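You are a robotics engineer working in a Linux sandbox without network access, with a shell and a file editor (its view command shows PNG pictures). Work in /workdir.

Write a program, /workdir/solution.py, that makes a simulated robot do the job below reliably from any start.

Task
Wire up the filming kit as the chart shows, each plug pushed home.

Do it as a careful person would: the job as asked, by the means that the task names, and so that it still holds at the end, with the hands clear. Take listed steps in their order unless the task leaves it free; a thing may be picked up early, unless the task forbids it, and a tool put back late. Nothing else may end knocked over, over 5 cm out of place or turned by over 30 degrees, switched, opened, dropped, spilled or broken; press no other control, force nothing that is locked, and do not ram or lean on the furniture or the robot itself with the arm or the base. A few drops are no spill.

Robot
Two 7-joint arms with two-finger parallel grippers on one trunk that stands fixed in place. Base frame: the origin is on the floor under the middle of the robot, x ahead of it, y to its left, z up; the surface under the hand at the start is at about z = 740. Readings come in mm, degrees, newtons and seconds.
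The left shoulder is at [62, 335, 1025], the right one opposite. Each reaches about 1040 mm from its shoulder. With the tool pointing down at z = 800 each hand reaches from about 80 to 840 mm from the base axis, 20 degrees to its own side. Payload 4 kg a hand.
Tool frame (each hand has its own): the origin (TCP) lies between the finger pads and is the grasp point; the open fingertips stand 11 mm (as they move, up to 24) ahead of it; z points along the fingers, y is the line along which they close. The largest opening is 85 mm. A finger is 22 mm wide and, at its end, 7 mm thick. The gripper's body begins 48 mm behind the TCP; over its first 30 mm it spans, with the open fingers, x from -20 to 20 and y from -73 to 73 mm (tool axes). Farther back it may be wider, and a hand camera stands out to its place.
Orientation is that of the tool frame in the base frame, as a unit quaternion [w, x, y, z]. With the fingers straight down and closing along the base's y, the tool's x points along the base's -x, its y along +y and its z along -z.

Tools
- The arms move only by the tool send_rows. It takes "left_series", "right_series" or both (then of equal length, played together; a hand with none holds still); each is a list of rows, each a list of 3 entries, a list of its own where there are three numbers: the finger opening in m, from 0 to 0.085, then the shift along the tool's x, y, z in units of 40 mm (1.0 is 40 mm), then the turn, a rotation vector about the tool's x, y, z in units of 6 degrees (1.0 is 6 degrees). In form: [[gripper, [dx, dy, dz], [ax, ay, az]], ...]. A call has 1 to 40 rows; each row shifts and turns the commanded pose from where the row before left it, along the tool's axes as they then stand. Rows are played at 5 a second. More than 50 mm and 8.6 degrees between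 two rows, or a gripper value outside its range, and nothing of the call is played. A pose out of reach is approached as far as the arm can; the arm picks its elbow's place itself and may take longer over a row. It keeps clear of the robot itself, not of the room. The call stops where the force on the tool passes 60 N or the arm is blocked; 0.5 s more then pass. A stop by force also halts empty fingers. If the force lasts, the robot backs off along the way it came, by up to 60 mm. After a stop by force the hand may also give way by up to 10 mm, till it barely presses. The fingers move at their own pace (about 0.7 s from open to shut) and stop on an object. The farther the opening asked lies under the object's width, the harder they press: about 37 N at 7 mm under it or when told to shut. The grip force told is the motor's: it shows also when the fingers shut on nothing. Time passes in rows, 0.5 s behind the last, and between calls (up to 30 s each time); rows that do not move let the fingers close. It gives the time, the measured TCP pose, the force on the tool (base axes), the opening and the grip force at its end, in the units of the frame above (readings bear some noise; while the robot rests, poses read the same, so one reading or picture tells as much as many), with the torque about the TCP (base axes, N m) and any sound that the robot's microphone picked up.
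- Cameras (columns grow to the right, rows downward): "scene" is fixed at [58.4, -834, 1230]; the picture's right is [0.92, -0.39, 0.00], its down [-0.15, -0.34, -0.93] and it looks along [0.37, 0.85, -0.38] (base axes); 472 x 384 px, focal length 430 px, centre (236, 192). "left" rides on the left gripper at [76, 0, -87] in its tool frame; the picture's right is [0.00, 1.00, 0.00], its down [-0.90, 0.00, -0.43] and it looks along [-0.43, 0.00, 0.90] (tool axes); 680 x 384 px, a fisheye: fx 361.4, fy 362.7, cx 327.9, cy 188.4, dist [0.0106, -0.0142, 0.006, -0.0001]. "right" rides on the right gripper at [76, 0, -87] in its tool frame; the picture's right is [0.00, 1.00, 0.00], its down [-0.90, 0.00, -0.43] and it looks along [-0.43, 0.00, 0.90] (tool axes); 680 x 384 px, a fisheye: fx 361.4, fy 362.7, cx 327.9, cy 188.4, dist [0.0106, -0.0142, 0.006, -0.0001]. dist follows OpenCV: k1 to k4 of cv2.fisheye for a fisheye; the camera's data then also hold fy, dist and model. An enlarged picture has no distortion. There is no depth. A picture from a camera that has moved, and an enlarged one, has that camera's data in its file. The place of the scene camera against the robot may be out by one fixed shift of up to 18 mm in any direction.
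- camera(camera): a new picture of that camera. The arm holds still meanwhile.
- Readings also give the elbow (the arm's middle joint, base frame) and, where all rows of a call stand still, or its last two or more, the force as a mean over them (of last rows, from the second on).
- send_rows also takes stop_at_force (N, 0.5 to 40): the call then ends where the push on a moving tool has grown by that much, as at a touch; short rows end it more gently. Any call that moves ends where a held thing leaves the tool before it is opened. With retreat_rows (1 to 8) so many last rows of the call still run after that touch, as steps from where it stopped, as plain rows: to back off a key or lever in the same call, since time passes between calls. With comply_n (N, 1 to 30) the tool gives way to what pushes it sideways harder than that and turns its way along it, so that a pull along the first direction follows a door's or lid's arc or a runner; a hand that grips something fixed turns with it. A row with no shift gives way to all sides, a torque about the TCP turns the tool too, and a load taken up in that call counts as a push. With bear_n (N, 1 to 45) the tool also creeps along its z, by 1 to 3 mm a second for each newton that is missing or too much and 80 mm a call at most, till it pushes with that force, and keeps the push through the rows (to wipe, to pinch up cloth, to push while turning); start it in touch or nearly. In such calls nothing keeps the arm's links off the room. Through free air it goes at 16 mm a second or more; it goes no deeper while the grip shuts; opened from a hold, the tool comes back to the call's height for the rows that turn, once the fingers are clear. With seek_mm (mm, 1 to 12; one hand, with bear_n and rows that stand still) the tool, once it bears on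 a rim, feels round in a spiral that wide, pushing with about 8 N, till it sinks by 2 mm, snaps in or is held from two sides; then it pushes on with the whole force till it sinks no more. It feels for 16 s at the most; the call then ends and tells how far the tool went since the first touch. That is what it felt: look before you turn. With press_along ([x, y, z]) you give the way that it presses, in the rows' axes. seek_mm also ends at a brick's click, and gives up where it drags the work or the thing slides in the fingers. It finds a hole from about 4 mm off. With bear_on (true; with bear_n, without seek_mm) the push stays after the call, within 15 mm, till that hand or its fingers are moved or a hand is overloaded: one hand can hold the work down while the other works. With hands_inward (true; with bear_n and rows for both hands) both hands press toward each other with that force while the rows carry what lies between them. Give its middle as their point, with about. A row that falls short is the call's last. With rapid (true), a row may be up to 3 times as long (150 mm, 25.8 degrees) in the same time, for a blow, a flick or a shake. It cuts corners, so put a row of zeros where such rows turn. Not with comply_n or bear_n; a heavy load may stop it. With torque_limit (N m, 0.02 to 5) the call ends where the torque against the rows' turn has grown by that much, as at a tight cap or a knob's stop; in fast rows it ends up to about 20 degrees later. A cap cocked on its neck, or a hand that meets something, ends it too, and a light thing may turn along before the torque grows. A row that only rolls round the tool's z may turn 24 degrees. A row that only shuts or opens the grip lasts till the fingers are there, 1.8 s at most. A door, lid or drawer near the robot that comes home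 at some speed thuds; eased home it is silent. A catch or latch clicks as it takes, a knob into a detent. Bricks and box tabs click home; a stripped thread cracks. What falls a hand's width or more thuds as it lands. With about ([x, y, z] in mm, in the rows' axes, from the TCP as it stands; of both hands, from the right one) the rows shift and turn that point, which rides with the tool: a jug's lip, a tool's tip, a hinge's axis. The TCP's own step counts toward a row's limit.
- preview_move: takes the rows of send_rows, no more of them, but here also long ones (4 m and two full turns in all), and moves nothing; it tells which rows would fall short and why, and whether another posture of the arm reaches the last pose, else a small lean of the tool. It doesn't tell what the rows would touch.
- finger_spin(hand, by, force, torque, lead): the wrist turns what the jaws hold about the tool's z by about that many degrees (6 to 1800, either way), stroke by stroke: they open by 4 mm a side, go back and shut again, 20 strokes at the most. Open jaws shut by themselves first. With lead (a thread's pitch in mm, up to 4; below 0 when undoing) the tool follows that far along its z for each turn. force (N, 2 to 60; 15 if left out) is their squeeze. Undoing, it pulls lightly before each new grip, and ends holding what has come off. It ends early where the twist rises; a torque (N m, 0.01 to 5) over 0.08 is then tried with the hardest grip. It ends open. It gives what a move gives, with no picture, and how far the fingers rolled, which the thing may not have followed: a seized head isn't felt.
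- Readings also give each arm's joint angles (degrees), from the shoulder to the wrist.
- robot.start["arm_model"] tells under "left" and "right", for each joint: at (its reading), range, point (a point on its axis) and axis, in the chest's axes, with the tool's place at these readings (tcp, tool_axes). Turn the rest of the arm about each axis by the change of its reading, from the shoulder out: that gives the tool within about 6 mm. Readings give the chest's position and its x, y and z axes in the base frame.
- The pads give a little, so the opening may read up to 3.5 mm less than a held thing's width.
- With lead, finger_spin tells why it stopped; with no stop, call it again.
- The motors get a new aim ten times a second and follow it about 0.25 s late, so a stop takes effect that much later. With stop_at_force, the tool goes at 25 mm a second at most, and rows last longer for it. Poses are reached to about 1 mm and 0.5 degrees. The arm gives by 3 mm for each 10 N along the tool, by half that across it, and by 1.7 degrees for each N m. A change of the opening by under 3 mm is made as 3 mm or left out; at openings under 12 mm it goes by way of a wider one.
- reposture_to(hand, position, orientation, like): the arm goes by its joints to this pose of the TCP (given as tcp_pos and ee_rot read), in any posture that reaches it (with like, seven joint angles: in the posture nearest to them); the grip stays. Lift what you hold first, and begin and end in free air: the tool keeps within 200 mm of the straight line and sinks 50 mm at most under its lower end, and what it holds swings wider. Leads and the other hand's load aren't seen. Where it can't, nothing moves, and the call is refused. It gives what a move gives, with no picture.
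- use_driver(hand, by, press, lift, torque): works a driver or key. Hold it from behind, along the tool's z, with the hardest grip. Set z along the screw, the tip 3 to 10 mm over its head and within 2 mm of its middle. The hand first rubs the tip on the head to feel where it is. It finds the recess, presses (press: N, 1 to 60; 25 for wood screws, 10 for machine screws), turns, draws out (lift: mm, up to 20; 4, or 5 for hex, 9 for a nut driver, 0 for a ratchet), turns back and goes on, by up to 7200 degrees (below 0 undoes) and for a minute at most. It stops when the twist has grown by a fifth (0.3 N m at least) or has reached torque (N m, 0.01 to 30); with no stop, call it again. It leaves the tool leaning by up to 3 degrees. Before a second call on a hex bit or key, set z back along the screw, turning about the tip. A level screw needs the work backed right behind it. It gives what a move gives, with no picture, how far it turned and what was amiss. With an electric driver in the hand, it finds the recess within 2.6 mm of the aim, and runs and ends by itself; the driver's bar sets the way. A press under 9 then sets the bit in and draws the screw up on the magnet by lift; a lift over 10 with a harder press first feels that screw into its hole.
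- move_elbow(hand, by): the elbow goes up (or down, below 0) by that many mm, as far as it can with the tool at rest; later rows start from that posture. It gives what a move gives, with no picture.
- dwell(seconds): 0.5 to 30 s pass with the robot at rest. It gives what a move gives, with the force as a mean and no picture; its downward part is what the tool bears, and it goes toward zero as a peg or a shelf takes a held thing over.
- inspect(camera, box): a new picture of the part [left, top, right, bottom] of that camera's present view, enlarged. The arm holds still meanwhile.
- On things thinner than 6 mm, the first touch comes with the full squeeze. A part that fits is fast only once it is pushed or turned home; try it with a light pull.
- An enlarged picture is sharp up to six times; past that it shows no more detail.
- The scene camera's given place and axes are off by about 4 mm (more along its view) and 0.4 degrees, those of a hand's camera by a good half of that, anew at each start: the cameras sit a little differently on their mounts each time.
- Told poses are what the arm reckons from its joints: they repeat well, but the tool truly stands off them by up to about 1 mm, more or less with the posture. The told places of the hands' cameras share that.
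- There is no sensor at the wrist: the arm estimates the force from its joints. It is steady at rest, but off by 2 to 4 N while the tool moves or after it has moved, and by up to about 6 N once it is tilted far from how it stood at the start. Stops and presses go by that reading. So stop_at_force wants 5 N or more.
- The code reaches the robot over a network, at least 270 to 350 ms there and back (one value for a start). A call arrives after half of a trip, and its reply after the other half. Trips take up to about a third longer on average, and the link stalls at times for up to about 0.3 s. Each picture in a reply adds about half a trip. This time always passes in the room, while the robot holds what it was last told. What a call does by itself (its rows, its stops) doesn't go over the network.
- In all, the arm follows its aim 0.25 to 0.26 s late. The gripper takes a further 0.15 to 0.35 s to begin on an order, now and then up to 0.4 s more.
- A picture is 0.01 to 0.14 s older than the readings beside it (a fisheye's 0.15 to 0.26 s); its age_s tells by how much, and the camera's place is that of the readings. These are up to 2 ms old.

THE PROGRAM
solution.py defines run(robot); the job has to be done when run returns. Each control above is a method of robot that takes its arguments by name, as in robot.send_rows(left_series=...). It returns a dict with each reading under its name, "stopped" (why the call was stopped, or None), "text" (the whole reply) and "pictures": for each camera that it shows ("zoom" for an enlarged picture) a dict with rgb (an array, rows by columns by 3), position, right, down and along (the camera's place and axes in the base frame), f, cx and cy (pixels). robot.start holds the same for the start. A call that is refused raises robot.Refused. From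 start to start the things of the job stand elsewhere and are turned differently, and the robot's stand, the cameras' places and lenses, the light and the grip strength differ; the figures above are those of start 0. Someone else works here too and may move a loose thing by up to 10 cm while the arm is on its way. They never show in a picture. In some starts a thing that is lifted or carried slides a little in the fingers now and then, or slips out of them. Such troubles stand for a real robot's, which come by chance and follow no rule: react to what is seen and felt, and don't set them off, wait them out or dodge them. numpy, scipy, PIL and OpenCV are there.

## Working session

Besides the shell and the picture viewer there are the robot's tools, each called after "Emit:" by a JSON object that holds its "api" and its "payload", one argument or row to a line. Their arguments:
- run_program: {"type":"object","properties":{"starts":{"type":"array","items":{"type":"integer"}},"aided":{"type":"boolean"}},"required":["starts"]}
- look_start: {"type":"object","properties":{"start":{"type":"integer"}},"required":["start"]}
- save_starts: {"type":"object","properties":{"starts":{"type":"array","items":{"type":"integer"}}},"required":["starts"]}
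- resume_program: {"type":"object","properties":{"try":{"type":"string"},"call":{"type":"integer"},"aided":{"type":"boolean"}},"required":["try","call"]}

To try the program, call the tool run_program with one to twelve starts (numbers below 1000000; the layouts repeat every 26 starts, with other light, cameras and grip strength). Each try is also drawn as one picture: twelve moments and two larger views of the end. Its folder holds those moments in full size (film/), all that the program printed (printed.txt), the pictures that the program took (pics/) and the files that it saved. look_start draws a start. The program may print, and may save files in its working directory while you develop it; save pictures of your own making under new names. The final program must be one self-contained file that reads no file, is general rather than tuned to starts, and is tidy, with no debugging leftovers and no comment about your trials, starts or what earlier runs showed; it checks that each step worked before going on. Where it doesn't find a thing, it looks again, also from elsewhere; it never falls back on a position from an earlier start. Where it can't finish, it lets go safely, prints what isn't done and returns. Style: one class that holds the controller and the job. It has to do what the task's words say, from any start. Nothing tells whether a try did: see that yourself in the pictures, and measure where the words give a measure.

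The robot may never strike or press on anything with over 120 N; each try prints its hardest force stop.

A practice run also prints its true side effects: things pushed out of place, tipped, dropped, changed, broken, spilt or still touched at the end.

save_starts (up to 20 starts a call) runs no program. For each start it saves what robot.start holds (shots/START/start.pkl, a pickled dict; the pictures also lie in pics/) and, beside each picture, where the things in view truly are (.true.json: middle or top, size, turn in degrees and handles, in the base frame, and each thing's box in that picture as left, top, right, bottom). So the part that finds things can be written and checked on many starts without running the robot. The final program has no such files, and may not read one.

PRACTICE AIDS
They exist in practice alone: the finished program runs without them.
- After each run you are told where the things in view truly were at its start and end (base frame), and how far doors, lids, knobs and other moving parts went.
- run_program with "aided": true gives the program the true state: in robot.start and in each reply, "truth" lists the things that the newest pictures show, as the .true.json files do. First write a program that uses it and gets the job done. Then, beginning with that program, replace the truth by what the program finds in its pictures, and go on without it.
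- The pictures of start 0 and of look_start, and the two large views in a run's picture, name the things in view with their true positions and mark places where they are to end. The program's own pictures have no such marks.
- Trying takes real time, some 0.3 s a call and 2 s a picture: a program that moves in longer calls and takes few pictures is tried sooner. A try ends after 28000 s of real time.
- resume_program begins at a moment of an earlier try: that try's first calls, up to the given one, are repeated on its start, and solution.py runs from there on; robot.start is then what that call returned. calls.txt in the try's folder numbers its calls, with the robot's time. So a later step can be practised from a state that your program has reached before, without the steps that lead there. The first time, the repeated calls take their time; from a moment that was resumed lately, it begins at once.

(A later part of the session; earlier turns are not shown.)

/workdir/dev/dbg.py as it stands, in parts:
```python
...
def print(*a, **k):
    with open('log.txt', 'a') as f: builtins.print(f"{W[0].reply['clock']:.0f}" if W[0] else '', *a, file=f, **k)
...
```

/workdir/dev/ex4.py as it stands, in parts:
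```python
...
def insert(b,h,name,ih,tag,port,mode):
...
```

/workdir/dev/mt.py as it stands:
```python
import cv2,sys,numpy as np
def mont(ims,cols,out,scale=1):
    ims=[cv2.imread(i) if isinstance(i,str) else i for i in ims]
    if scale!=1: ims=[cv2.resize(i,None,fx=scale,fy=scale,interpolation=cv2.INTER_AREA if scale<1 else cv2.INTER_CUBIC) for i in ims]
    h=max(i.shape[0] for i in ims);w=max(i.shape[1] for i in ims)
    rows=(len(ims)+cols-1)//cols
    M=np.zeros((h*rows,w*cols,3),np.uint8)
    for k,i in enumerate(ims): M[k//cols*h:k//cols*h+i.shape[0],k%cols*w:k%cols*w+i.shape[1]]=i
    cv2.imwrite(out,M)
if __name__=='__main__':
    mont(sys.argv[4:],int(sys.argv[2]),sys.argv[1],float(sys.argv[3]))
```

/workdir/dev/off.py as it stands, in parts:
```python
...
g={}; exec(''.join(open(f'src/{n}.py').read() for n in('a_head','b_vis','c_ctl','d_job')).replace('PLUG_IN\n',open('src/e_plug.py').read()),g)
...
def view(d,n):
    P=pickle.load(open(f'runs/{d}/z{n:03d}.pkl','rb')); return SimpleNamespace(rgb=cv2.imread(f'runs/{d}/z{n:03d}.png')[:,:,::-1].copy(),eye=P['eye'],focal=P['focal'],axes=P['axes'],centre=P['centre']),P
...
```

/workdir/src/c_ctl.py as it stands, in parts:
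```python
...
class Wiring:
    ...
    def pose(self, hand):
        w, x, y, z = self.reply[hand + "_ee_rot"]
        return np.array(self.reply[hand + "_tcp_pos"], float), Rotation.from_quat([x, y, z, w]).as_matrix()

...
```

View /workdir/v/b.png

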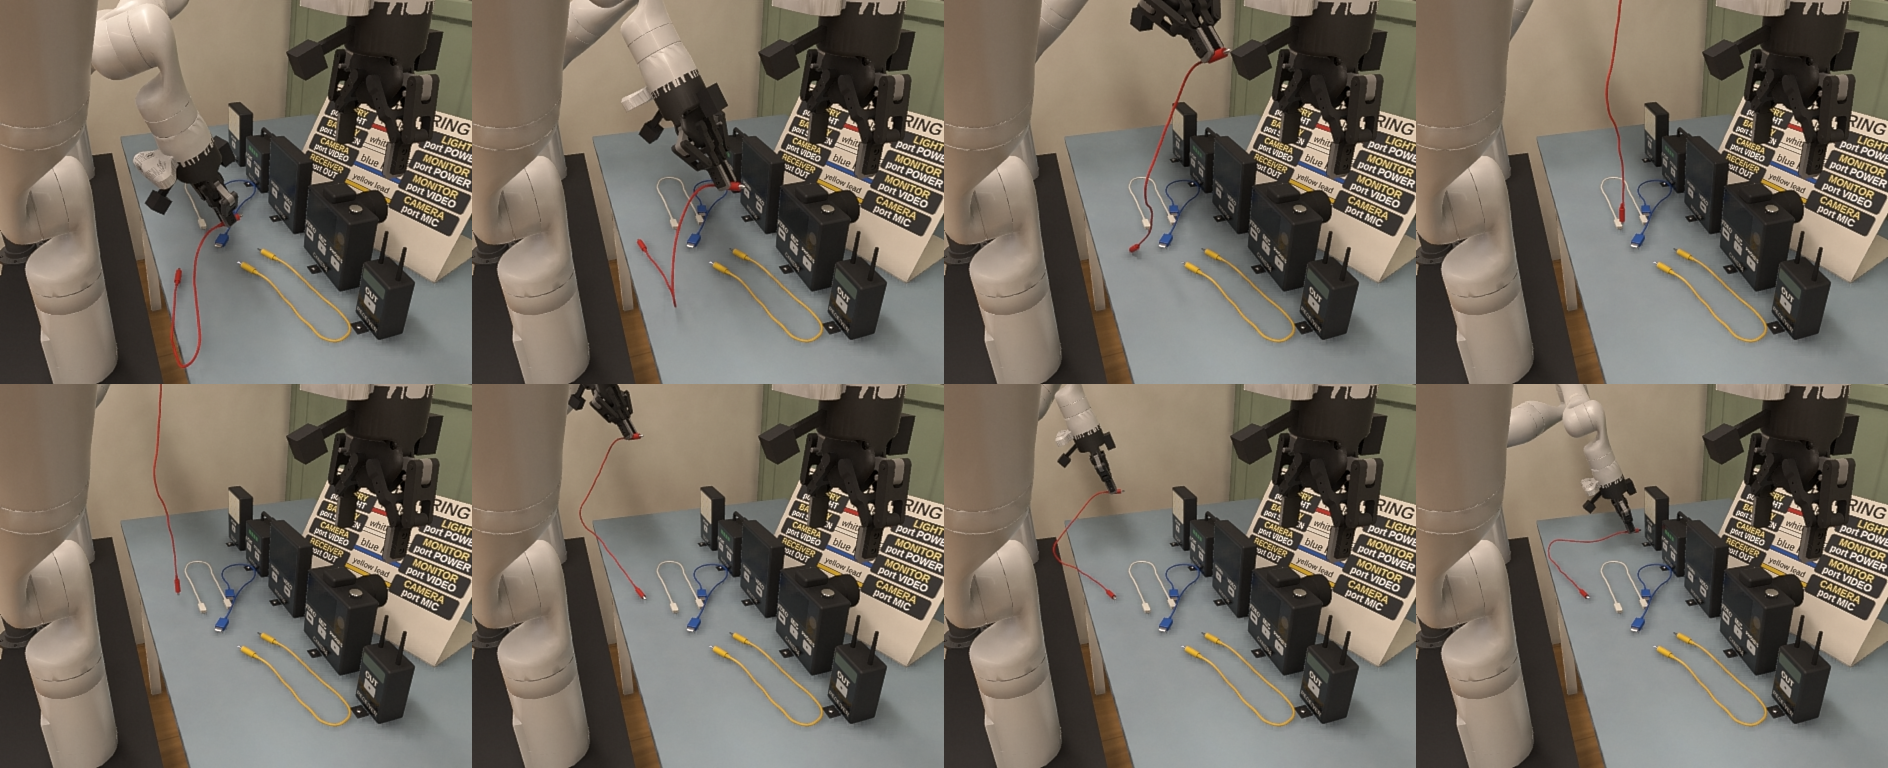

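View /workdir/v/a.png

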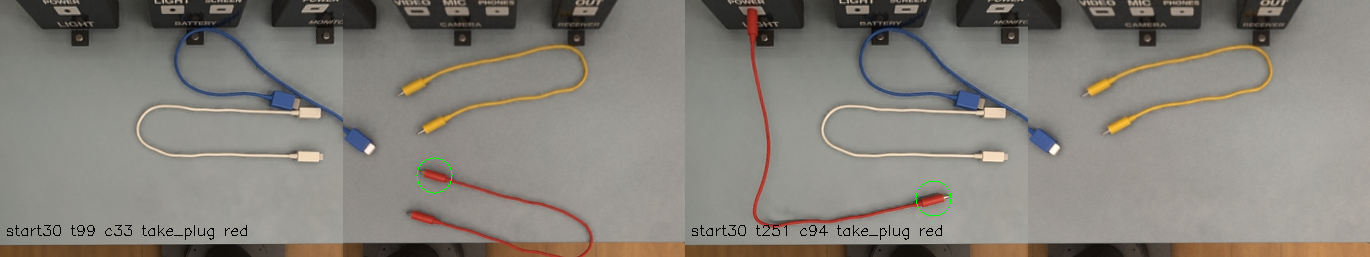

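```bash
cd /workdir && sed -n '38,76p;174,233p' runs/029_start30/log.txt | cut -c1-170
```

```text
278 STEP z21 c104 (74, 'take_plug', 'yellow', array([ 421., -172.,  746.]), 'right') edge 203.5
278   take right head 120 score 0.98 RECEIVER OUT
288   port z22 [ 503.2 -400.9  790. ] [0.7 0.5 0. ]
295   close z24 [ 421.1 -170.5  746. ] [118.4   0.    0. ] sh 0.93 
322   down w 11.9 yaw 88 tilt 20 open 39 cost 12 sq True [-0.  -0.1  1.8]  [ -37.   69.  -76.  122. -105.  -48.   11.] 66
322   inhand z25 w 11.9 [-9.9 -1.3 28.5] d [ 7.9 -1.4 -0. ] [ 5.4 -1.2 -0. ] sh 0.78 [ 422.5 -162.2  752.7] 
338   inhand z26 w 11.9 [-10.3  -0.5  28.7] d [ 0.5  0.8 -0. ] [ 0.1 -1.5 -0.1] sh 0.85 [ 450.1 -399.3  789.4] 
345    lined [-17.2  -0.3  -0. ] [ 0.  -0.1  0.1]
347    push [-15.3  -0.2   0.5] [0. 1. 0.]  3 
348    push [-14.    0.2  -0. ] [1. 0. 0.]  3 
350    push [-13.3  -0.    0.3] [-2.  1.  2.]  3 
351    push [-13.1   0.1   0.4] [-6.  1.  2.]  6 
353    push [-13.2   0.3  -0.1] [-10.   1.   3.]  9 
354    push [-13.2   0.2  -0. ] [-11.   0.   3.]  12 
356    push [-13.    0.4  -0.1] [-15.  -1.   4.]  15 
357    push [-11.9   0.8  -0.4] [-17.  -0.   3.]  18 
359    push [-11.4   0.4  -0.5] [-18.  -0.   2.]  18 
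361    push [-8.8  0.6  0.2] [-17.   1.   2.]  21 
362    push [-8.7  1.5  0.3] [-21.   0.   2.]  21 
364    push [-8.6  1.4 -0. ] [-23.   1.   2.]  24 
365    push [-8.2  1.8  0.2] [-26.  -0.   2.]  27 
367    behind 8.2
373    push [-25.6   2.5  -7. ] [1. 0. 0.]  3 
374    push [-24.2   2.1  -6.8] [0. 0. 3.]  3 
376    push [-22.4   2.   -6.8] [-0. -1.  2.]  3 
377    push [-20.8   2.6  -6.7] [1. 0. 2.]  3 
379    push [-19.5   2.1  -6.6] [1. 1. 4.]  3 
380    push [-18.2   2.7  -6.4] [1. 0. 3.]  3 
382    push [-16.6   2.1  -6.2] [1. 0. 1.]  3 
383    push [-14.4   2.4  -6.4] [2. 0. 2.]  3 
385    push [-12.6   2.9  -6.3] [-0.  0.  1.]  3 
386    push [-10.9   2.3  -6.3] [1. 1. 2.]  3 
388    push [-9.5  2.8 -6.5] [1. 1. 3.]  3 
389    push [-7.8  2.2 -6.2] [1. 0. 3.]  3 
391    push [-5.9  2.5 -6.1] [-1.  0.  2.]  3 
393    behind end w 0.0
396   gap RECEIVER OUT None z27 
396 Setback: no yellow plug shows in RECEIVER OUT.
399 Setback: it has to be tried anew.
749 STEP z61 c350 (286, 'take_plug', 'blue', array([404.,  10., 746.]), 'left') edge 202.0
749   take left head -98 score 0.90 MONITOR VIDEO
758   port z62 [508.2 -78.9 790. ] [5.7 6.7 0. ]
766   close z64 [398.4  18.1 746. ] [-104.4    0.     0. ] sh 0.69 
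792   down w 20.8 yaw -89 tilt 20 open 41 cost 18 sq True [-0.2  0.2  0.1]  [ -12.   67.  -72.  116. -100.  -46.  -11.] 62
792   inhand z65 w 20.8 [-16.2  -0.4  28.9] d [13.7 -0.4  0. ] [-0.3 -2.  -0.2] sh 0.82 [398.6   4.2 753.7] 
804   inhand z66 w 21.3 [-17.5   0.4  29.3] d [ 1.3  0.7 -0. ] [-0.   0.3  0.4] sh 0.90 [460.8 -78.1 789.7] 
811    lined [-11.9   0.6  -0.9] [ 0.  -0.1  0.1]
812    push [-10.2   0.4   1.1] [ 1.  1. -1.]  3 
814    push [-8.3  0.7  1.2] [ 1.  1. -1.]  3 
815    push [-7.8 -0.2  1.3] [-1.  1. -1.]  3 
817    push [-7.7 -0.1  1.4] [-5.  1. -0.]  6 
819    push [-7.7 -0.3  1.4] [-9.  1.  1.]  9 
820    push [-7.7 -0.2  1.4] [-12.   2.   0.]  12 
822    push [-7.6 -0.1  1.5] [-15.   2.   1.]  15 
824    push [-7.7 -0.3  1.3] [-18.   3.   1.]  18 
831    lined [-11.8   0.2   0.3] [0.  0.1 0.1]
832    push [-9.1  0.6  0.5] [ 1.  2. -0.]  3 
834    push [-8.9  0.   0.4] [-2.  2.  1.]  3 
836    push [-8.8  0.   0.6] [-5.  2.  1.]  6 
837    push [-8.9  0.   0.5] [-10.   3.   0.]  9 
839    push [-8.8  0.   0.6] [-11.   3.   0.]  12 
841    push [-8.8 -0.4  0.6] [-15.   3.   2.]  15 
842    push [-8.7 -0.3  0.7] [-18.   2.   4.]  18 
849    lined [-12.2   0.2  -0. ] [0.  0.3 0.1]
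851    push [-10.    0.3   0.4] [ 2. -1. -1.]  3 
853    push [-9.5  0.2  0.3] [-1. -0. -0.]  3 
854    push [-9.5  0.3  0.3] [-4.  1. -1.]  6 
856    push [-9.6  0.3  0.1] [-8.  1. -2.]  9 
858    push [-9.4  0.4  0.2] [-11.   1.  -2.]  12 
859    push [-9.3  0.7  0.2] [-14.   1.  -1.]  15 
861    push [-9.3  0.7  0.2] [-17.   1.  -2.]  18 
868    lined [-11.7   0.    0. ] [0.  0.7 0.1]
870    push [-9.4  0.7  0. ] [-0. -1.  1.]  3 
871    push [-9.  -0.5  0. ] [-4. -0.  3.]  3 
873    push [-8.8 -0.3  0.4] [-6. -1.  2.]  6 
874    push [-8.9 -0.3  0.3] [-9. -0.  1.]  9 
876    push [-8.8 -0.4  0.4] [-12.   1.   1.]  12 
878    push [-8.9 -0.3  0.2] [-16.  -1.   2.]  15 
880    push [-8.9 -0.5  0.2] [-18.  -2.   3.]  18 
887    lined [-11.7   0.1  -0.3] [0.  0.8 0.2]
888    push [-9.5  0.5  0.2] [-0. -1. -1.]  3 
890    push [-8.7  0.   0.1] [-2. -2. -1.]  3 
891    push [-8.3 -0.1  0.1] [-3. -1.  0.]  3 
893    push [-7.6  0.2  0.3] [-6. -0.  0.]  6 
895    push [-6.8  0.3  0.3] [-10.   0.   0.]  9 
896    push [-6.6  0.4  0.4] [-11.   0.   1.]  9 
898    push [-6.6  0.3  0.4] [-15.   0.   0.]  12 
900    push [-6.6  0.5  0.3] [-17.   0.   1.]  15 
901    push [-6.5  0.5  0.3] [-20.   0.   1.]  18 
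908    lined [-11.7   0.   -0.2] [0.  1.1 0.4]
910    push [-11.5   0.4   0.2] [-4.  0.  0.]  3 
911    push [-11.5   0.3   0.4] [-6. -0.  0.]  6 
913    push [-11.5   0.3   0.3] [-10.  -1.   1.]  9 
915    push [-11.4   0.3   0.5] [-13.   0.   0.]  12 
916    push [-11.5   0.1   0.4] [-17.   0.   1.]  15 
918    push [-11.4   0.2   0.6] [-18.  -0.  -0.]  18 
920 Setback: the plug did not find the opening of MONITOR VIDEO.
920   let_go [459.2 -78.  810. ] 21.3
930 Setback: it has to be tried anew.
```

```bash
cd /workdir && sed -n '239,303p' runs/029_start30/log.txt | cut -c1-170 | awk '!/push/ || NR%2==0'; echo; awk '$1>=468 && $1<617' runs/029_start34/log.txt | cut -c1-170
```

```text
994 STEP z71 c477 (296, 'take_plug', 'blue', array([ 406., -117.,  746.]), 'right') edge 204.0
994   take right head -22 score 0.90 MONITOR VIDEO
1004   port z72 [502.6 -81.3 790. ] [0.1 4.3 0. ]
1011   close z74 [ 398.3 -105.7  746. ] [-17.9   0.    0. ] sh 0.79 
1033   down w 21.3 yaw -33 tilt 20 open 41 cost 9 sq True [ 0.4 -0.7 -0.4]  [  17.   50.  -49.  119. -103.  -58. -151.] 36
1033   inhand z75 w 21.3 [-11.8  -1.4  26.9] d [ 9.9 -1.7 -0. ] [-0.3 -4.1 -0.1] sh 0.89 [ 405.8 -111.9  753.9] 
1040   inhand z76 w 21.3 [-12.6  -1.1  27.2] d [ 0.9  0.4 -0.1] [ 0.2 -0.   0.4] sh 0.87 [454.2 -82.  789.3] 
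1048    lined [-12.4  -0.1   0.1] [ 0.   0.2 -0.3]
1051    push [-8.5 -0.1  0.3] [ 1.  1. -1.]  3 
1054    push [-4.7 -0.2  0.4] [-1.  3.  0.]  3 
1057    push [ 0.  -0.7  0.5] [-0.  2. -1.]  3 
1060    push [ 1.  -0.2  0.4] [-4.  2. -1.]  3 
1063    push [ 1.  -0.2  0.3] [-10.   2.   1.]  9 
1066    push [ 1.  -0.2  0.2] [-18.   2.   0.]  15 
1069    push [ 1.  -0.2  0.2] [-20.   2.   1.]  21 
1072    push [ 1.1 -0.2  0.3] [-30.   2.  -1.]  27 
1074    behind 4
1080    push [-19.5  -2.   -3.1] [-1.  1. -1.]  3 
1083    push [-16.1  -2.1  -4.2] [1. 3. 1.]  3 
1086    push [-12.   -1.7  -3.8] [-1.  2. -1.]  3 
1089    push [-8.4 -1.5 -3.7] [0. 2. 1.]  3 
1092    push [-4.7 -1.8 -3.7] [-1.  3.  1.]  3 
1096    behind end w 0.0
1100   gap MONITOR VIDEO None z77 
1100 Setback: no blue plug shows in MONITOR VIDEO.
1102 Setback: it has to be tried anew.
1110 STEP z79 c544 (254, 'take_plug', 'blue', array([478., -85., 746.]), 'right') edge 203.5
1110   take right head -0 score 0.93 MONITOR VIDEO
1115   port z79 [502.6 -81.3 790. ] [0.1 4.3 0. ]
1119   close z80 [473.5 -87.7 746. ] [1.1 0.  0. ] sh 0.92 
1138   down w 20.8 yaw 1 tilt 20 open 35 cost 4 sq True [-0.1 -0.5  0. ]  [   5.   52.  -52.  118.  -90.  -50. -115.] 39
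1138   inhand z81 w 20.8 [-6.2 -1.5 25.2] d [ 3.3 -1.9  0. ] [0.3 4.1 0.2] sh 0.94 [476.3 -89.6 753.6] 
1144   inhand z82 w 20.8 [-5.7 -1.8 25.1] d [-0.5 -0.3 -0. ] [0.  0.4 0.1] sh 0.94 [452.6 -81.3 790. ] 
1151    lined [-12.8   0.1  -0.9] [0.  0.1 0.4]
1153    push [-11.5  -0.5   0.8] [-0.  1.  0.]  3 
1156    push [-8.4 -0.4  0.7] [ 1. -0.  1.]  3 
1158    push [-6.6 -0.3  0.3] [-2. -1.  2.]  3 
1162    push [-5.8 -0.3  0.5] [-4.  0. -1.]  6 
1165    push [-4.5 -0.2  0.4] [-10.  -1.   0.]  9 
1168    push [-3.4 -0.4  0.5] [-13.  -1.   1.]  15 
1171    push [-2.3 -0.4  0.4] [-17.  -0.   1.]  18 
1174    push [-1.6 -0.1  0.3] [-20.   3.  -2.]  24 
1178    push [ 1.6 -0.4  0.1] [-26.   0.  -1.]  27 
1182   gap MONITOR VIDEO 0.09 z83 

468 STEP z39 c212 (144, 'take_plug', 'yellow', array([ 384., -241.,  746.]), 'right') edge 200.5
468   take right head 68 score 1.00 RECEIVER OUT
477   port z40 [ 500.1 -451.1  790. ] [0.4 1.5 0. ]
485   close z42 [ 383.7 -243.2  746. ] [67.5  0.   0. ] sh 0.95 
510   down w 11.2 yaw 97 tilt 20 open 39 cost 12 sq True [ 0.2 -0.3  0.7]  [ -51.   76.  -84.  126. -107.  -59.   28.] 77
510   inhand z43 w 11.2 [-12.2  -1.8  28.2] d [ 9.7 -2.  -0. ] [-5.7  0.4 -0. ] sh 0.70 [ 384.5 -233.5  753.9] 
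525   inhand z44 w 11.2 [-12.7  -2.5  28.4] d [ 0.7 -0.7  0. ] [ 0.2 -2.4 -0. ] sh 0.84 [ 446.1 -451.4  789.4] 
532    lined [-17.3  -0.3   0.1] [ 0.   0.6 -0.1]
534    push [-16.    0.3   0.3] [ 1.  0. -0.]  3 
535    push [-14.8   1.    0. ] [ 0.  0. -0.]  3 
537    push [-13.8   0.5   0.1] [ 0.  1. -0.]  3 
538    push [-13.6   0.3  -0.1] [-3. -0.  1.]  3 
540    push [-13.4   0.3   0.6] [-5.  0.  0.]  6 
541    push [-13.5   0.5   0.5] [-7.  1.  1.]  9 
542    push [-13.4   0.6   0.5] [-11.   0.   3.]  12 
544    push [-13.4   0.5   0.5] [-15.   0.   2.]  15 
546    push [-13.3   1.4   1.1] [-17.   1.   2.]  18 
552    lined [-17.2   0.3   0.4] [ 0.   0.4 -0.7]
554    push [-15.2   0.3   0.3] [ 0.  1. -1.]  3 
556    push [-14.3   0.1   0.2] [ 1.  1. -0.]  3 
557    push [-14.    0.6   0. ] [-2. -0.  1.]  3 
559    push [-13.9   0.6  -0.1] [-6.  0.  2.]  6 
560    push [-14.    0.5  -0.2] [-9. -1.  0.]  9 
562    push [-13.9   0.7  -0.3] [-11.  -1.   2.]  12 
563    push [-13.9   1.   -0.1] [-14.  -1.   1.]  15 
565    push [-13.9   1.6  -0.1] [-16.  -1.   2.]  18 
572    lined [-17.1   0.3  -0.3] [0.  0.  0.8]
573    push [-15.2  -0.2   0.8] [ 0. -1. -1.]  3 
574    push [-13.9   0.2   0.6] [-0. -1. -1.]  3 
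576    push [-13.5  -0.    0.4] [-3. -2. -1.]  3 
578    push [-13.6  -0.2   0.8] [-7. -1. -1.]  6 
579    push [-13.6  -0.3   1. ] [-10.  -1.  -0.]  9 
580    push [-13.5  -0.1   1. ] [-13.  -2.   1.]  12 
582    push [-4.7  1.1  3.1] [-0. -2. -0.]  15 stopped in row 3 (right hand): the held thing left the tool; the commanded pose is now the measured one
583    behind 4.7
589    push [-20.4   0.5  -2.7] [ 1. -3. -0.]  3 
590    push [-18.5   1.4  -2.7] [ 1. -3. -1.]  3 
592    push [-16.7   0.8  -2.6] [ 0. -3. -0.]  3 
593    push [-14.3   0.4  -2.6] [ 0. -3. -0.]  3 
595    push [-11.7   0.7  -2.6] [ 1. -2. -1.]  3 
596    push [-10.2   1.2  -2.5] [-0. -2. -0.]  3 
598    push [-8.9  0.7 -2.4] [-0. -2. -1.]  3 
600    push [-7.5  1.3 -2.3] [-0. -2. -1.]  3 
601    push [-6.1  0.8 -3.2] [ 0. -1. -0.]  3 
602    push [-4.2  0.9 -2.9] [ 1. -2. -0.]  3 
605    behind end w 0.0
608   gap RECEIVER OUT None z45 
608 Setback: no yellow plug shows in RECEIVER OUT.
610 Setback: it has to be tried anew.
```

```bash
cd /workdir && cat > dev/ins.py <<'E'
import sys,re,glob,numpy as np
rows=[]
for f in sys.argv[1:]:
    L=open(f).read()
    for blk in re.split(r'\n(?=\d+ STEP)',L):
        if ' lined ' not in blk: continue
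        col=re.search(r"'\w+', '(\w+)'",blk)[1]
        cl=re.search(r'close z\d+ \[[^\]]*\] \[([^\]]*)\] sh (\S+)',blk); dn=re.search(r'down w (\S+) yaw (\S+) .* sq \S+ \[([^\]]*)\]',blk)
        ih=re.findall(r'inhand z(\d+) w \S+ \[([^\]]*)\] d \[([^\]]*)\] \[([^\]]*)\] sh (\S+)',blk)
        if len(ih)<2 or not dn: continue
        skew=(float(dn[2])-float(cl[1].split()[0])+180)%360-180
        n=blk.count(' lined '); ok='SNAP' in blk
        fl=lambda s:np.array(s.split(),float)
        rows.append((n>1 or not ok,f"{f.split('/')[1]} z{ih[0][0]:3s} {col:6s} skew {skew:4.0f} pitch {fl(cl[1])[1]:3.0f} csh {cl[2]} dz {fl(dn[3])[2]:4.1f} w {dn[1]} y {fl(ih[0][1])[1]:4.1f} {fl(ih[1][1])[1]:4.1f} yaw {fl(ih[0][3])[0]:4.1f} {fl(ih[1][3])[0]:4.1f} pit {fl(ih[0][3])[1]:4.1f} {fl(ih[1][3])[1]:4.1f} sh {ih[0][4]} {ih[1][4]} n {n} {'ok' if ok else 'MISS'} {'B'*(' behind ' in blk)}",abs(fl(ih[0][3])[0])))
print(len(rows))
for bad,t,y in rows:
    if bad or y>2 or t.endswith('B'): print(t)
E
python3 dev/ins.py runs/029_*/log.txt runs/017_*/log.txt; cat dev/pk.py | head -20
```

```text
160
029_start29 z39  blue   skew   30 pitch   0 csh 0.81 dz  0.5 w 21.1 y -1.5 -1.8 yaw -2.5  0.2 pit -1.6  0.5 sh 0.98 0.99 n 1 ok 
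029_start30 z25  yellow skew  -30 pitch   0 csh 0.93 dz  1.8 w 11.9 y -1.3 -0.5 yaw  5.4  0.1 pit -1.2 -1.5 sh 0.78 0.85 n 1 MISS B
029_start30 z54  blue   skew    0 pitch   0 csh 0.66 dz -0.1 w 20.8 y -1.4  0.4 yaw  0.4 -1.0 pit  2.8 -1.2 sh 0.88 0.99 n 1 ok B
029_start30 z65  blue   skew   15 pitch   0 csh 0.69 dz  0.1 w 20.8 y -0.4  0.4 yaw -0.3 -0.0 pit -2.0  0.3 sh 0.82 0.90 n 6 MISS 
029_start30 z75  blue   skew  -15 pitch   0 csh 0.79 dz -0.4 w 21.3 y -1.4 -1.1 yaw -0.3  0.2 pit -4.1 -0.0 sh 0.89 0.87 n 1 MISS B
029_start31 z7   red    skew  -30 pitch   0 csh 1.00 dz  1.2 w 11.5 y  1.4 -0.4 yaw  5.0 -0.3 pit -1.2 -1.7 sh 0.80 0.85 n 1 MISS B
029_start34 z43  yellow skew   30 pitch   0 csh 0.95 dz  0.7 w 11.2 y -1.8 -2.5 yaw -5.7  0.2 pit  0.4 -2.4 sh 0.70 0.84 n 3 MISS B
029_start35 z80  white  skew    0 pitch   0 csh 0.73 dz  1.6 w 14.0 y -0.1  2.1 yaw  0.2  0.0 pit -2.8  3.9 sh 0.61 0.85 n 2 ok 
029_start37 z64  blue   skew    0 pitch   0 csh 0.74 dz  0.5 w 21.6 y  0.2 -1.5 yaw -0.5 -0.2 pit  2.5 -4.0 sh 0.83 1.00 n 4 ok B
029_start38 z24  red    skew    0 pitch   0 csh 0.99 dz  3.5 w 12.0 y  2.2 -0.1 yaw  3.4 -2.7 pit  2.7 -2.0 sh 0.90 0.94 n 1 ok 
029_start39 z58  yellow skew    0 pitch   0 csh 0.85 dz  0.7 w 12.1 y  3.0  1.3 yaw  0.6 -0.6 pit -3.3 -2.1 sh 0.92 0.94 n 1 ok B
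017_start14 z11  red    skew   30 pitch   0 csh 0.98 dz  0.6 w 11.9 y -2.6 -2.3 yaw -3.2  1.1 pit -1.9 -3.6 sh 0.88 0.91 n 1 ok 
017_start24 z20  red    skew   -0 pitch   0 csh 0.86 dz  0.2 w 12.0 y  1.1  2.3 yaw -0.9  0.1 pit -1.7 -0.9 sh 0.98 1.00 n 1 ok B
import sys,pickle; sys.path.insert(0,'dev')
from mt import mont
ims=[list(pickle.load(open(f,'rb'))['pictures'].values())[0]['rgb'][:,:,::-1] if f.endswith('pkl') else f for f in sys.argv[4:]]
mont(ims,int(sys.argv[2]),sys.argv[1],float(sys.argv[3]))
```

```bash
cd /workdir && python3 dev/pk.py v/b.png 4 0.8 runs/029_start30/z025.png runs/029_start31/z007.png runs/029_start34/z043.png runs/029_start38/z024.png runs/029_start30/z064.png runs/029_start30/z065.png runs/029_start30/z066.png runs/029_start30/z074.png runs/029_start30/z075.png runs/029_start30/z076.png runs/029_start37/z063.png runs/029_start37/z064.png runs/029_start37/z065.png runs/029_start30/z081.png runs/029_start30/z082.png runs/029_start30/z062.png; awk '$1>=788 && $1<974' runs/029_start37/log.txt | cut -c1-170 | awk '!/push/ || NR%3==0'
```

```text
788 STEP z60 c362 (284, 'take_plug', 'blue', array([431.,  80., 746.]), 'left') edge 304.5
788   take left head -105 score 0.84 CAMERA VIDEO
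797   port z61 [ 597.7 -141.7  790. ] [-1.8 -2.   0. ]
804   close z63 [432.9  81.  746. ] [-104.4    0.     0. ] sh 0.74 
826   down w 21.6 yaw -104 tilt 20 open 35 cost 15 sq True [-0.2  0.3  0.5]  [ -22.   72.  -76.  109. -113.  -53.   27.] 68
826   inhand z64 w 21.6 [-5.3  0.2 25.5] d [ 2.4 -0.   0. ] [-0.5  2.5 -2.9] sh 0.83 [431.9  78.8 753.2] 
845   inhand z65 w 20.9 [-5.7 -1.5 25.6] d [ 0.4 -1.8 -0.1] [-0.2 -4.   1.5] sh 1.00 [ 549.5 -142.8  789.6] 
852    lined [-11.7  -0.4  -0.7] [0.  0.1 0.3]
853    push [-8.6  0.8  0.4] [ 1. -2. -1.]  3 
858    push [-3.7  0.2  0.1] [-4. -1. -2.]  3 
863    push [-2.4 -0.2  0.2] [-12.  -2.  -1.]  12 
872    lined [-11.7  -0.5   0.7] [ 0.  -0.1 -0. ]
877    push [-11.7  -0.1   0.3] [-7. -3. -0.]  9 
882    push [-11.7   0.    0.4] [-17.  -3.  -1.]  18 
889    lined [-12.4  -0.2  -0.7] [0.  0.1 1. ]
892    push [-8.9  0.6  1. ] [-3. -0.  1.]  3 
896    push [-8.9  0.5  0.8] [-9.  0. -1.]  9 
901    push [-8.8  0.5  0.9] [-18.   0.   1.]  18 
908    lined [-11.4   0.1  -0.9] [ 0.  -0.1  0.8]
911    push [-8.3  0.6  1.2] [-3.  2.  0.]  3 
916    push [-6.8 -0.2  1.1] [-9. -1.  1.]  9 
920    push [-5.7 -0.3  1.2] [-17.   1.  -0.]  15 
925    push [-5.3 -0.2  1.4] [-25.   1.   1.]  21 
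930    behind 4.9
939    push [-28.4  -0.1  -4.8] [-4.  2.  1.]  3 
945    push [-28.2   0.3  -2.6] [-16.  -1.  -1.]  14 
951    push [-27.5  -0.4  -4.4] [-17.   4.   0.]  14 
956    push [-27.   0.  -7.] [-24.   2.   2.]  22 
961    behind end w 3.6
964   gap CAMERA VIDEO 1.17 z66 
```

View /workdir/v/b.png

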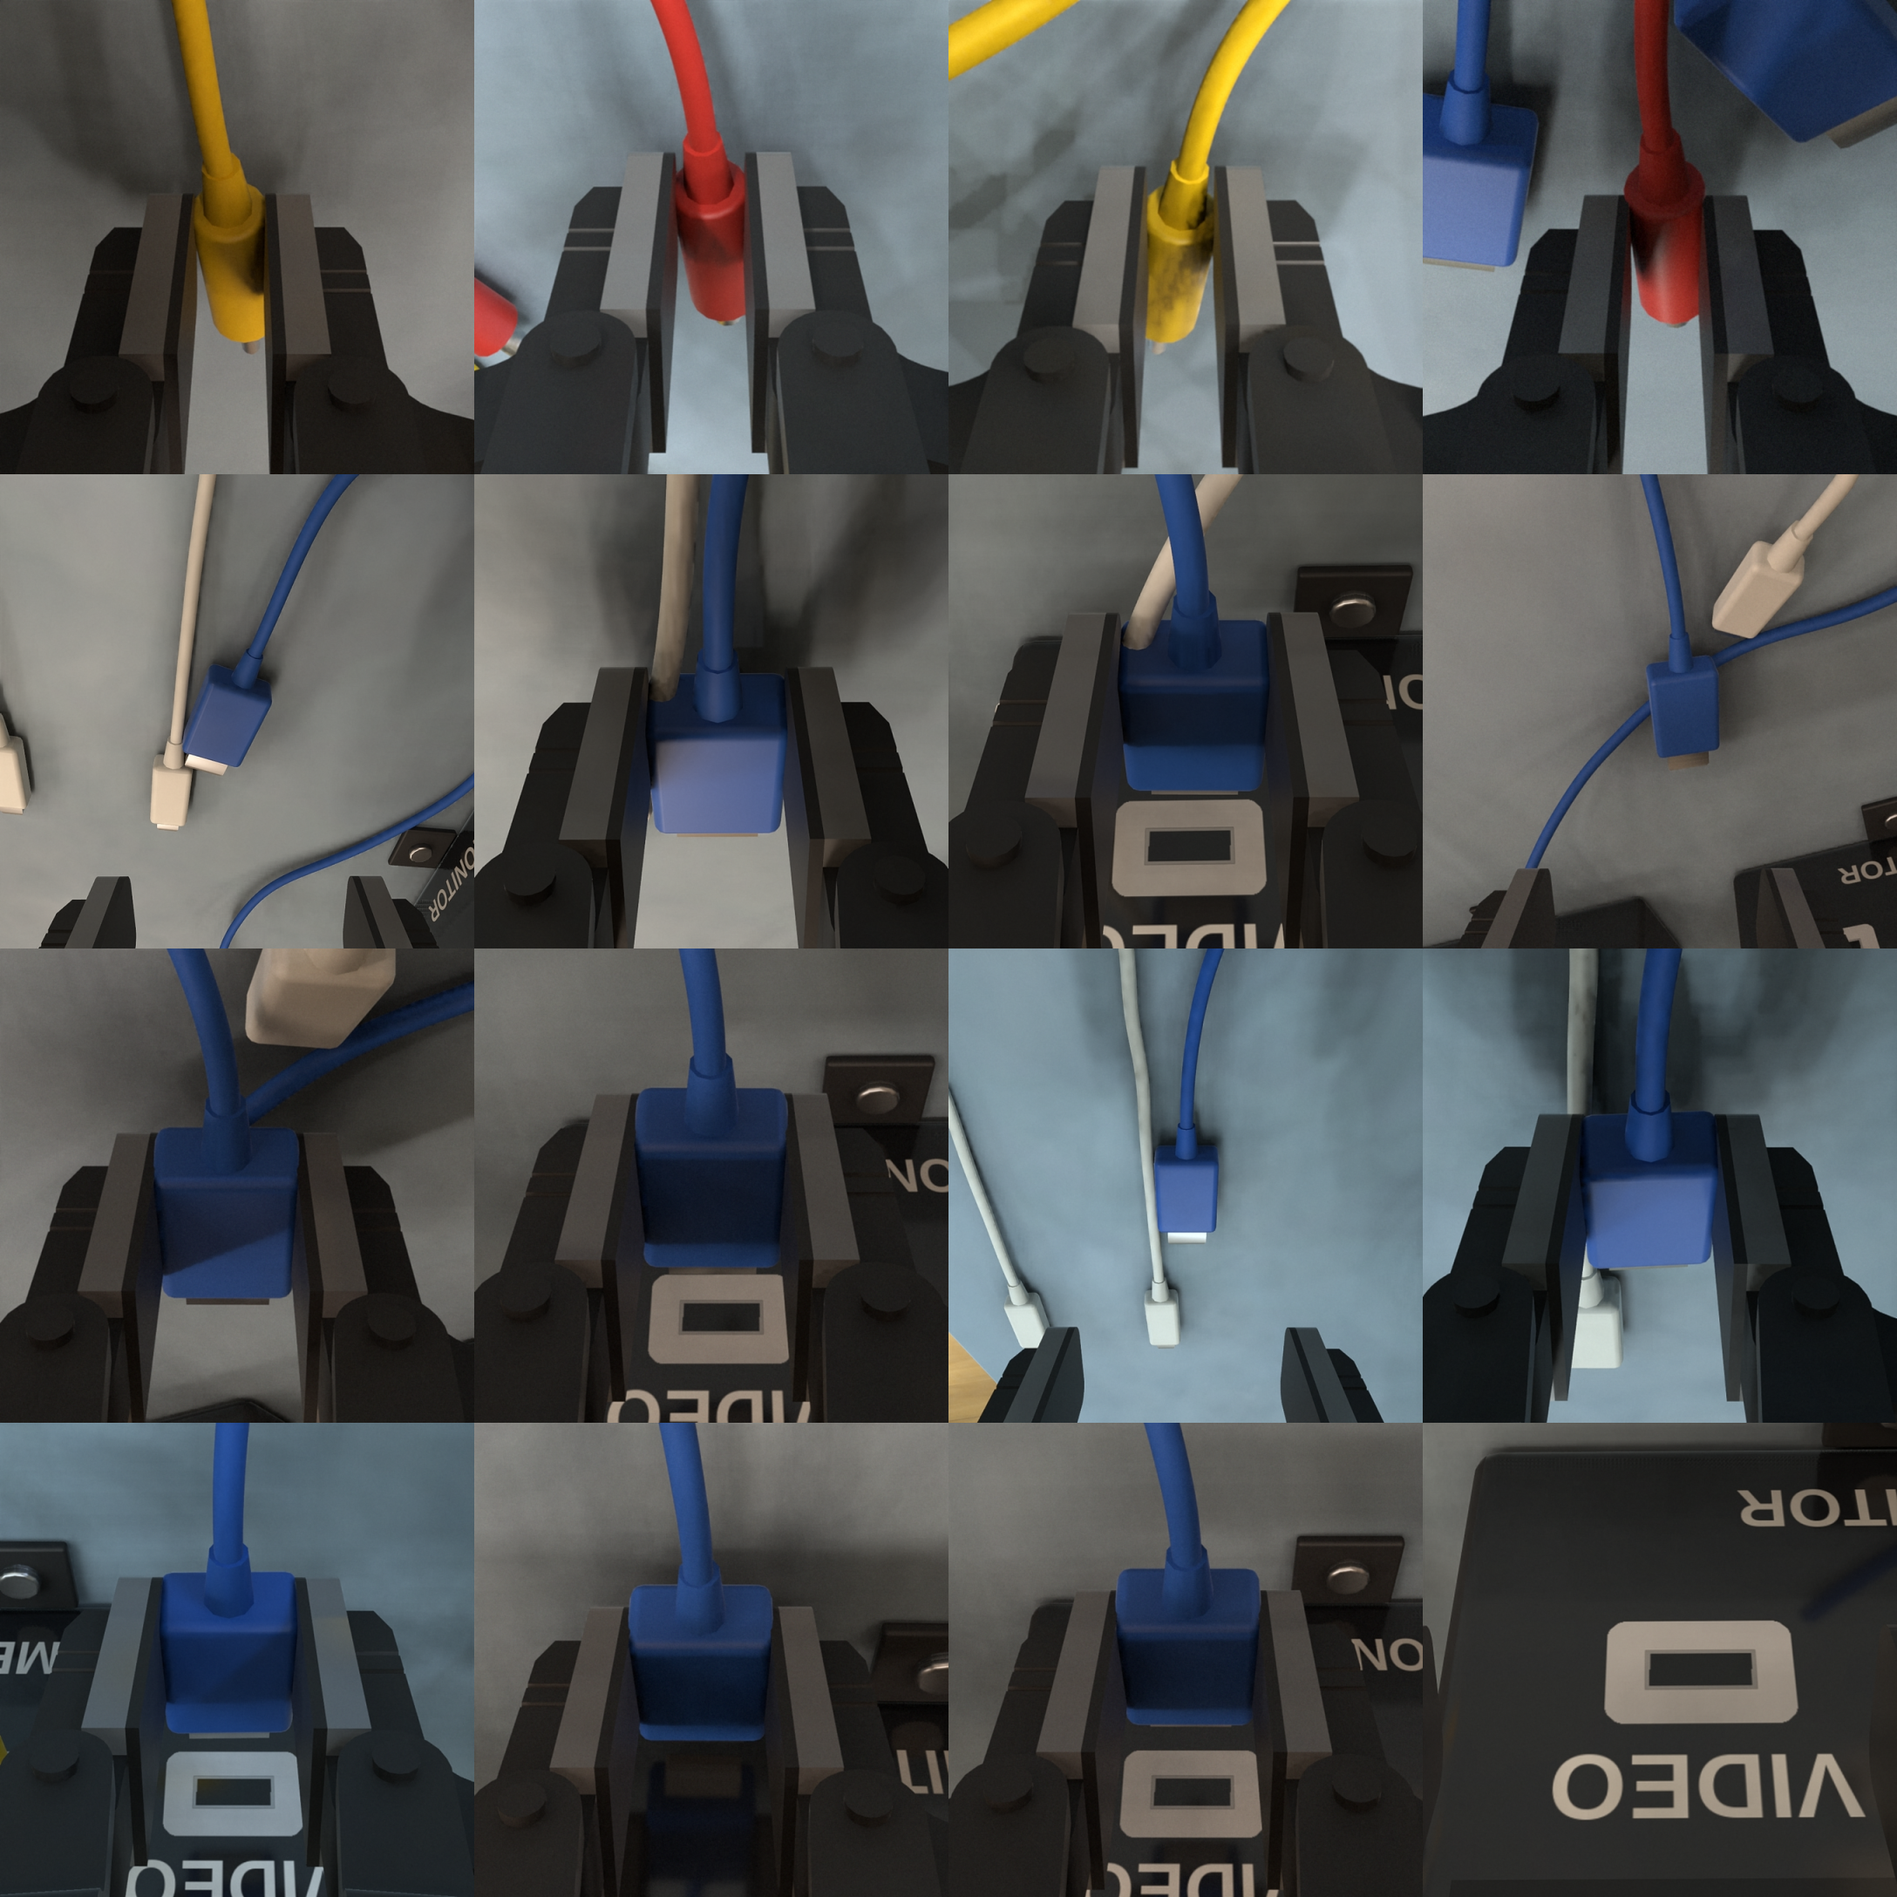

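```bash
cd /workdir && cat > dev/hgt.py <<'E'
import sys,re; sys.path.insert(0,'dev')
from off import g,view,np
np.set_printoptions(precision=1)
fl=lambda s:np.array(s.split(),float)
for f in sys.argv[1:]:
    d=f.split('/')[1]; L=open(f).read(); out=d[4:]+': '
    for blk in re.split(r'\n(?=\d+ STEP)',L):
        if ' lined ' not in blk: continue
        col=re.search(r"'\w+', '(\w+)'",blk)[1]
        ih=re.findall(r'inhand z(\d+) w \S+ \[([^\]]*)\] d \[([^\]]*)\] \[([^\]]*)\] sh (\S+)',blk)
        r=[]
        for z,p,_,_,_ in ih:
            v,P=view(d,int(z)); tool=P['tool']; pose=g['compose'](tool,(fl(p),g['tool_axes'](0,20).T))
            q,sh=g['fit_plug']([v],col,pose,(3,3,3,1,3,2),True); r.append(q[0][2]-pose[0][2])
        out+=f"{col[0]}{P['hand'][0]} {r[0]:.1f}/{r[1]:.1f}"+('* ' if blk.count(' lined ')>1 or 'SNAP' not in blk else '  ')
    print(out)
E
python3 dev/hgt.py runs/029_*/log.txt
```

```text
start28: rr -3.9/-3.5  rl -3.0/-2.1  yr -3.0/-2.3  yr -3.3/-2.5  bl -2.4/-4.4  bl -4.0/-3.7  wl -3.9/-3.8  wl -4.3/-4.4  wl -4.0/-4.2  
start29: rr -1.2/-0.1  rl -0.3/0.1  br 0.1/-0.1  yl -0.2/0.3  wl 0.1/0.1  br 1.8/1.9  wr -0.5/-0.4  
start30: rl 1.6/2.3  yr 0.3/1.6* yr 1.0/1.2  yr 0.7/1.4  bl 4.8/5.9  bl 3.5/4.2* br 5.3/5.1* br 1.0/0.9  wl 2.7/3.3  wr 0.3/0.6  
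start31: rl -0.4/-0.0* rl -0.6/-0.3  rl -1.3/-0.9  yr -1.7/-0.3  yr -1.4/-0.2  bl -3.0/-2.7  bl -3.1/-2.6  wl -2.1/-1.8  wl 1.3/0.4  
start32: rr -1.8/-0.7  rl -0.7/-0.1  yr -0.0/0.3  yr 0.2/0.6  bl -0.8/-1.2  bl -1.3/-1.3  wl -0.8/-1.2  
start33: rr -1.5/-0.7  rl -1.8/-0.6  yr -0.8/0.1  yr -0.0/0.5  bl -0.6/-0.2  bl -0.6/-0.3  wl -0.0/-0.4  wl 0.2/0.1  
start34: rl 1.9/2.7  rl 1.5/2.4  yr -0.8/0.9  yr 0.6/1.2* yr -1.0/0.6  br -1.1/-0.5  br -0.5/-0.5  wr -0.5/-0.5  wl 0.4/1.3  
start35: rl -2.2/-1.9  rl -2.8/-2.7  yr -0.1/0.1  yr -0.3/0.5  bl -5.3/-4.3  bl -4.0/-3.7  wl -3.2/-4.2  wl 2.2/-3.3* 
start36: rr -2.5/-1.2  rl -0.7/0.9  yr -0.5/0.1  yr -1.9/-1.0  bl -0.2/-0.2  bl 0.2/0.3  wl -0.7/-0.9  wl -0.7/0.2  
start37: rl -1.9/-1.9  rl -1.8/-1.1  yr -2.7/-1.6  yr -2.5/-2.0  bl -3.6/-3.2  bl -1.0/-2.2* wl 3.7/-3.5  wl -4.5/-3.6  
start38: rl -0.1/0.6  rl -0.1/-0.2  yr -3.8/-2.1  yr -3.0/-2.3  bl 0.1/-0.3  bl -2.3/-2.3  wr -6.0/-5.4  wl -2.4/-2.2  
start39: rr 0.4/1.0  rl -2.2/-1.6  bl 0.0/-0.1  yl 0.4/1.7  bl -1.0/-1.1  wl 0.2/-0.1  wl -0.9/-1.4  
```

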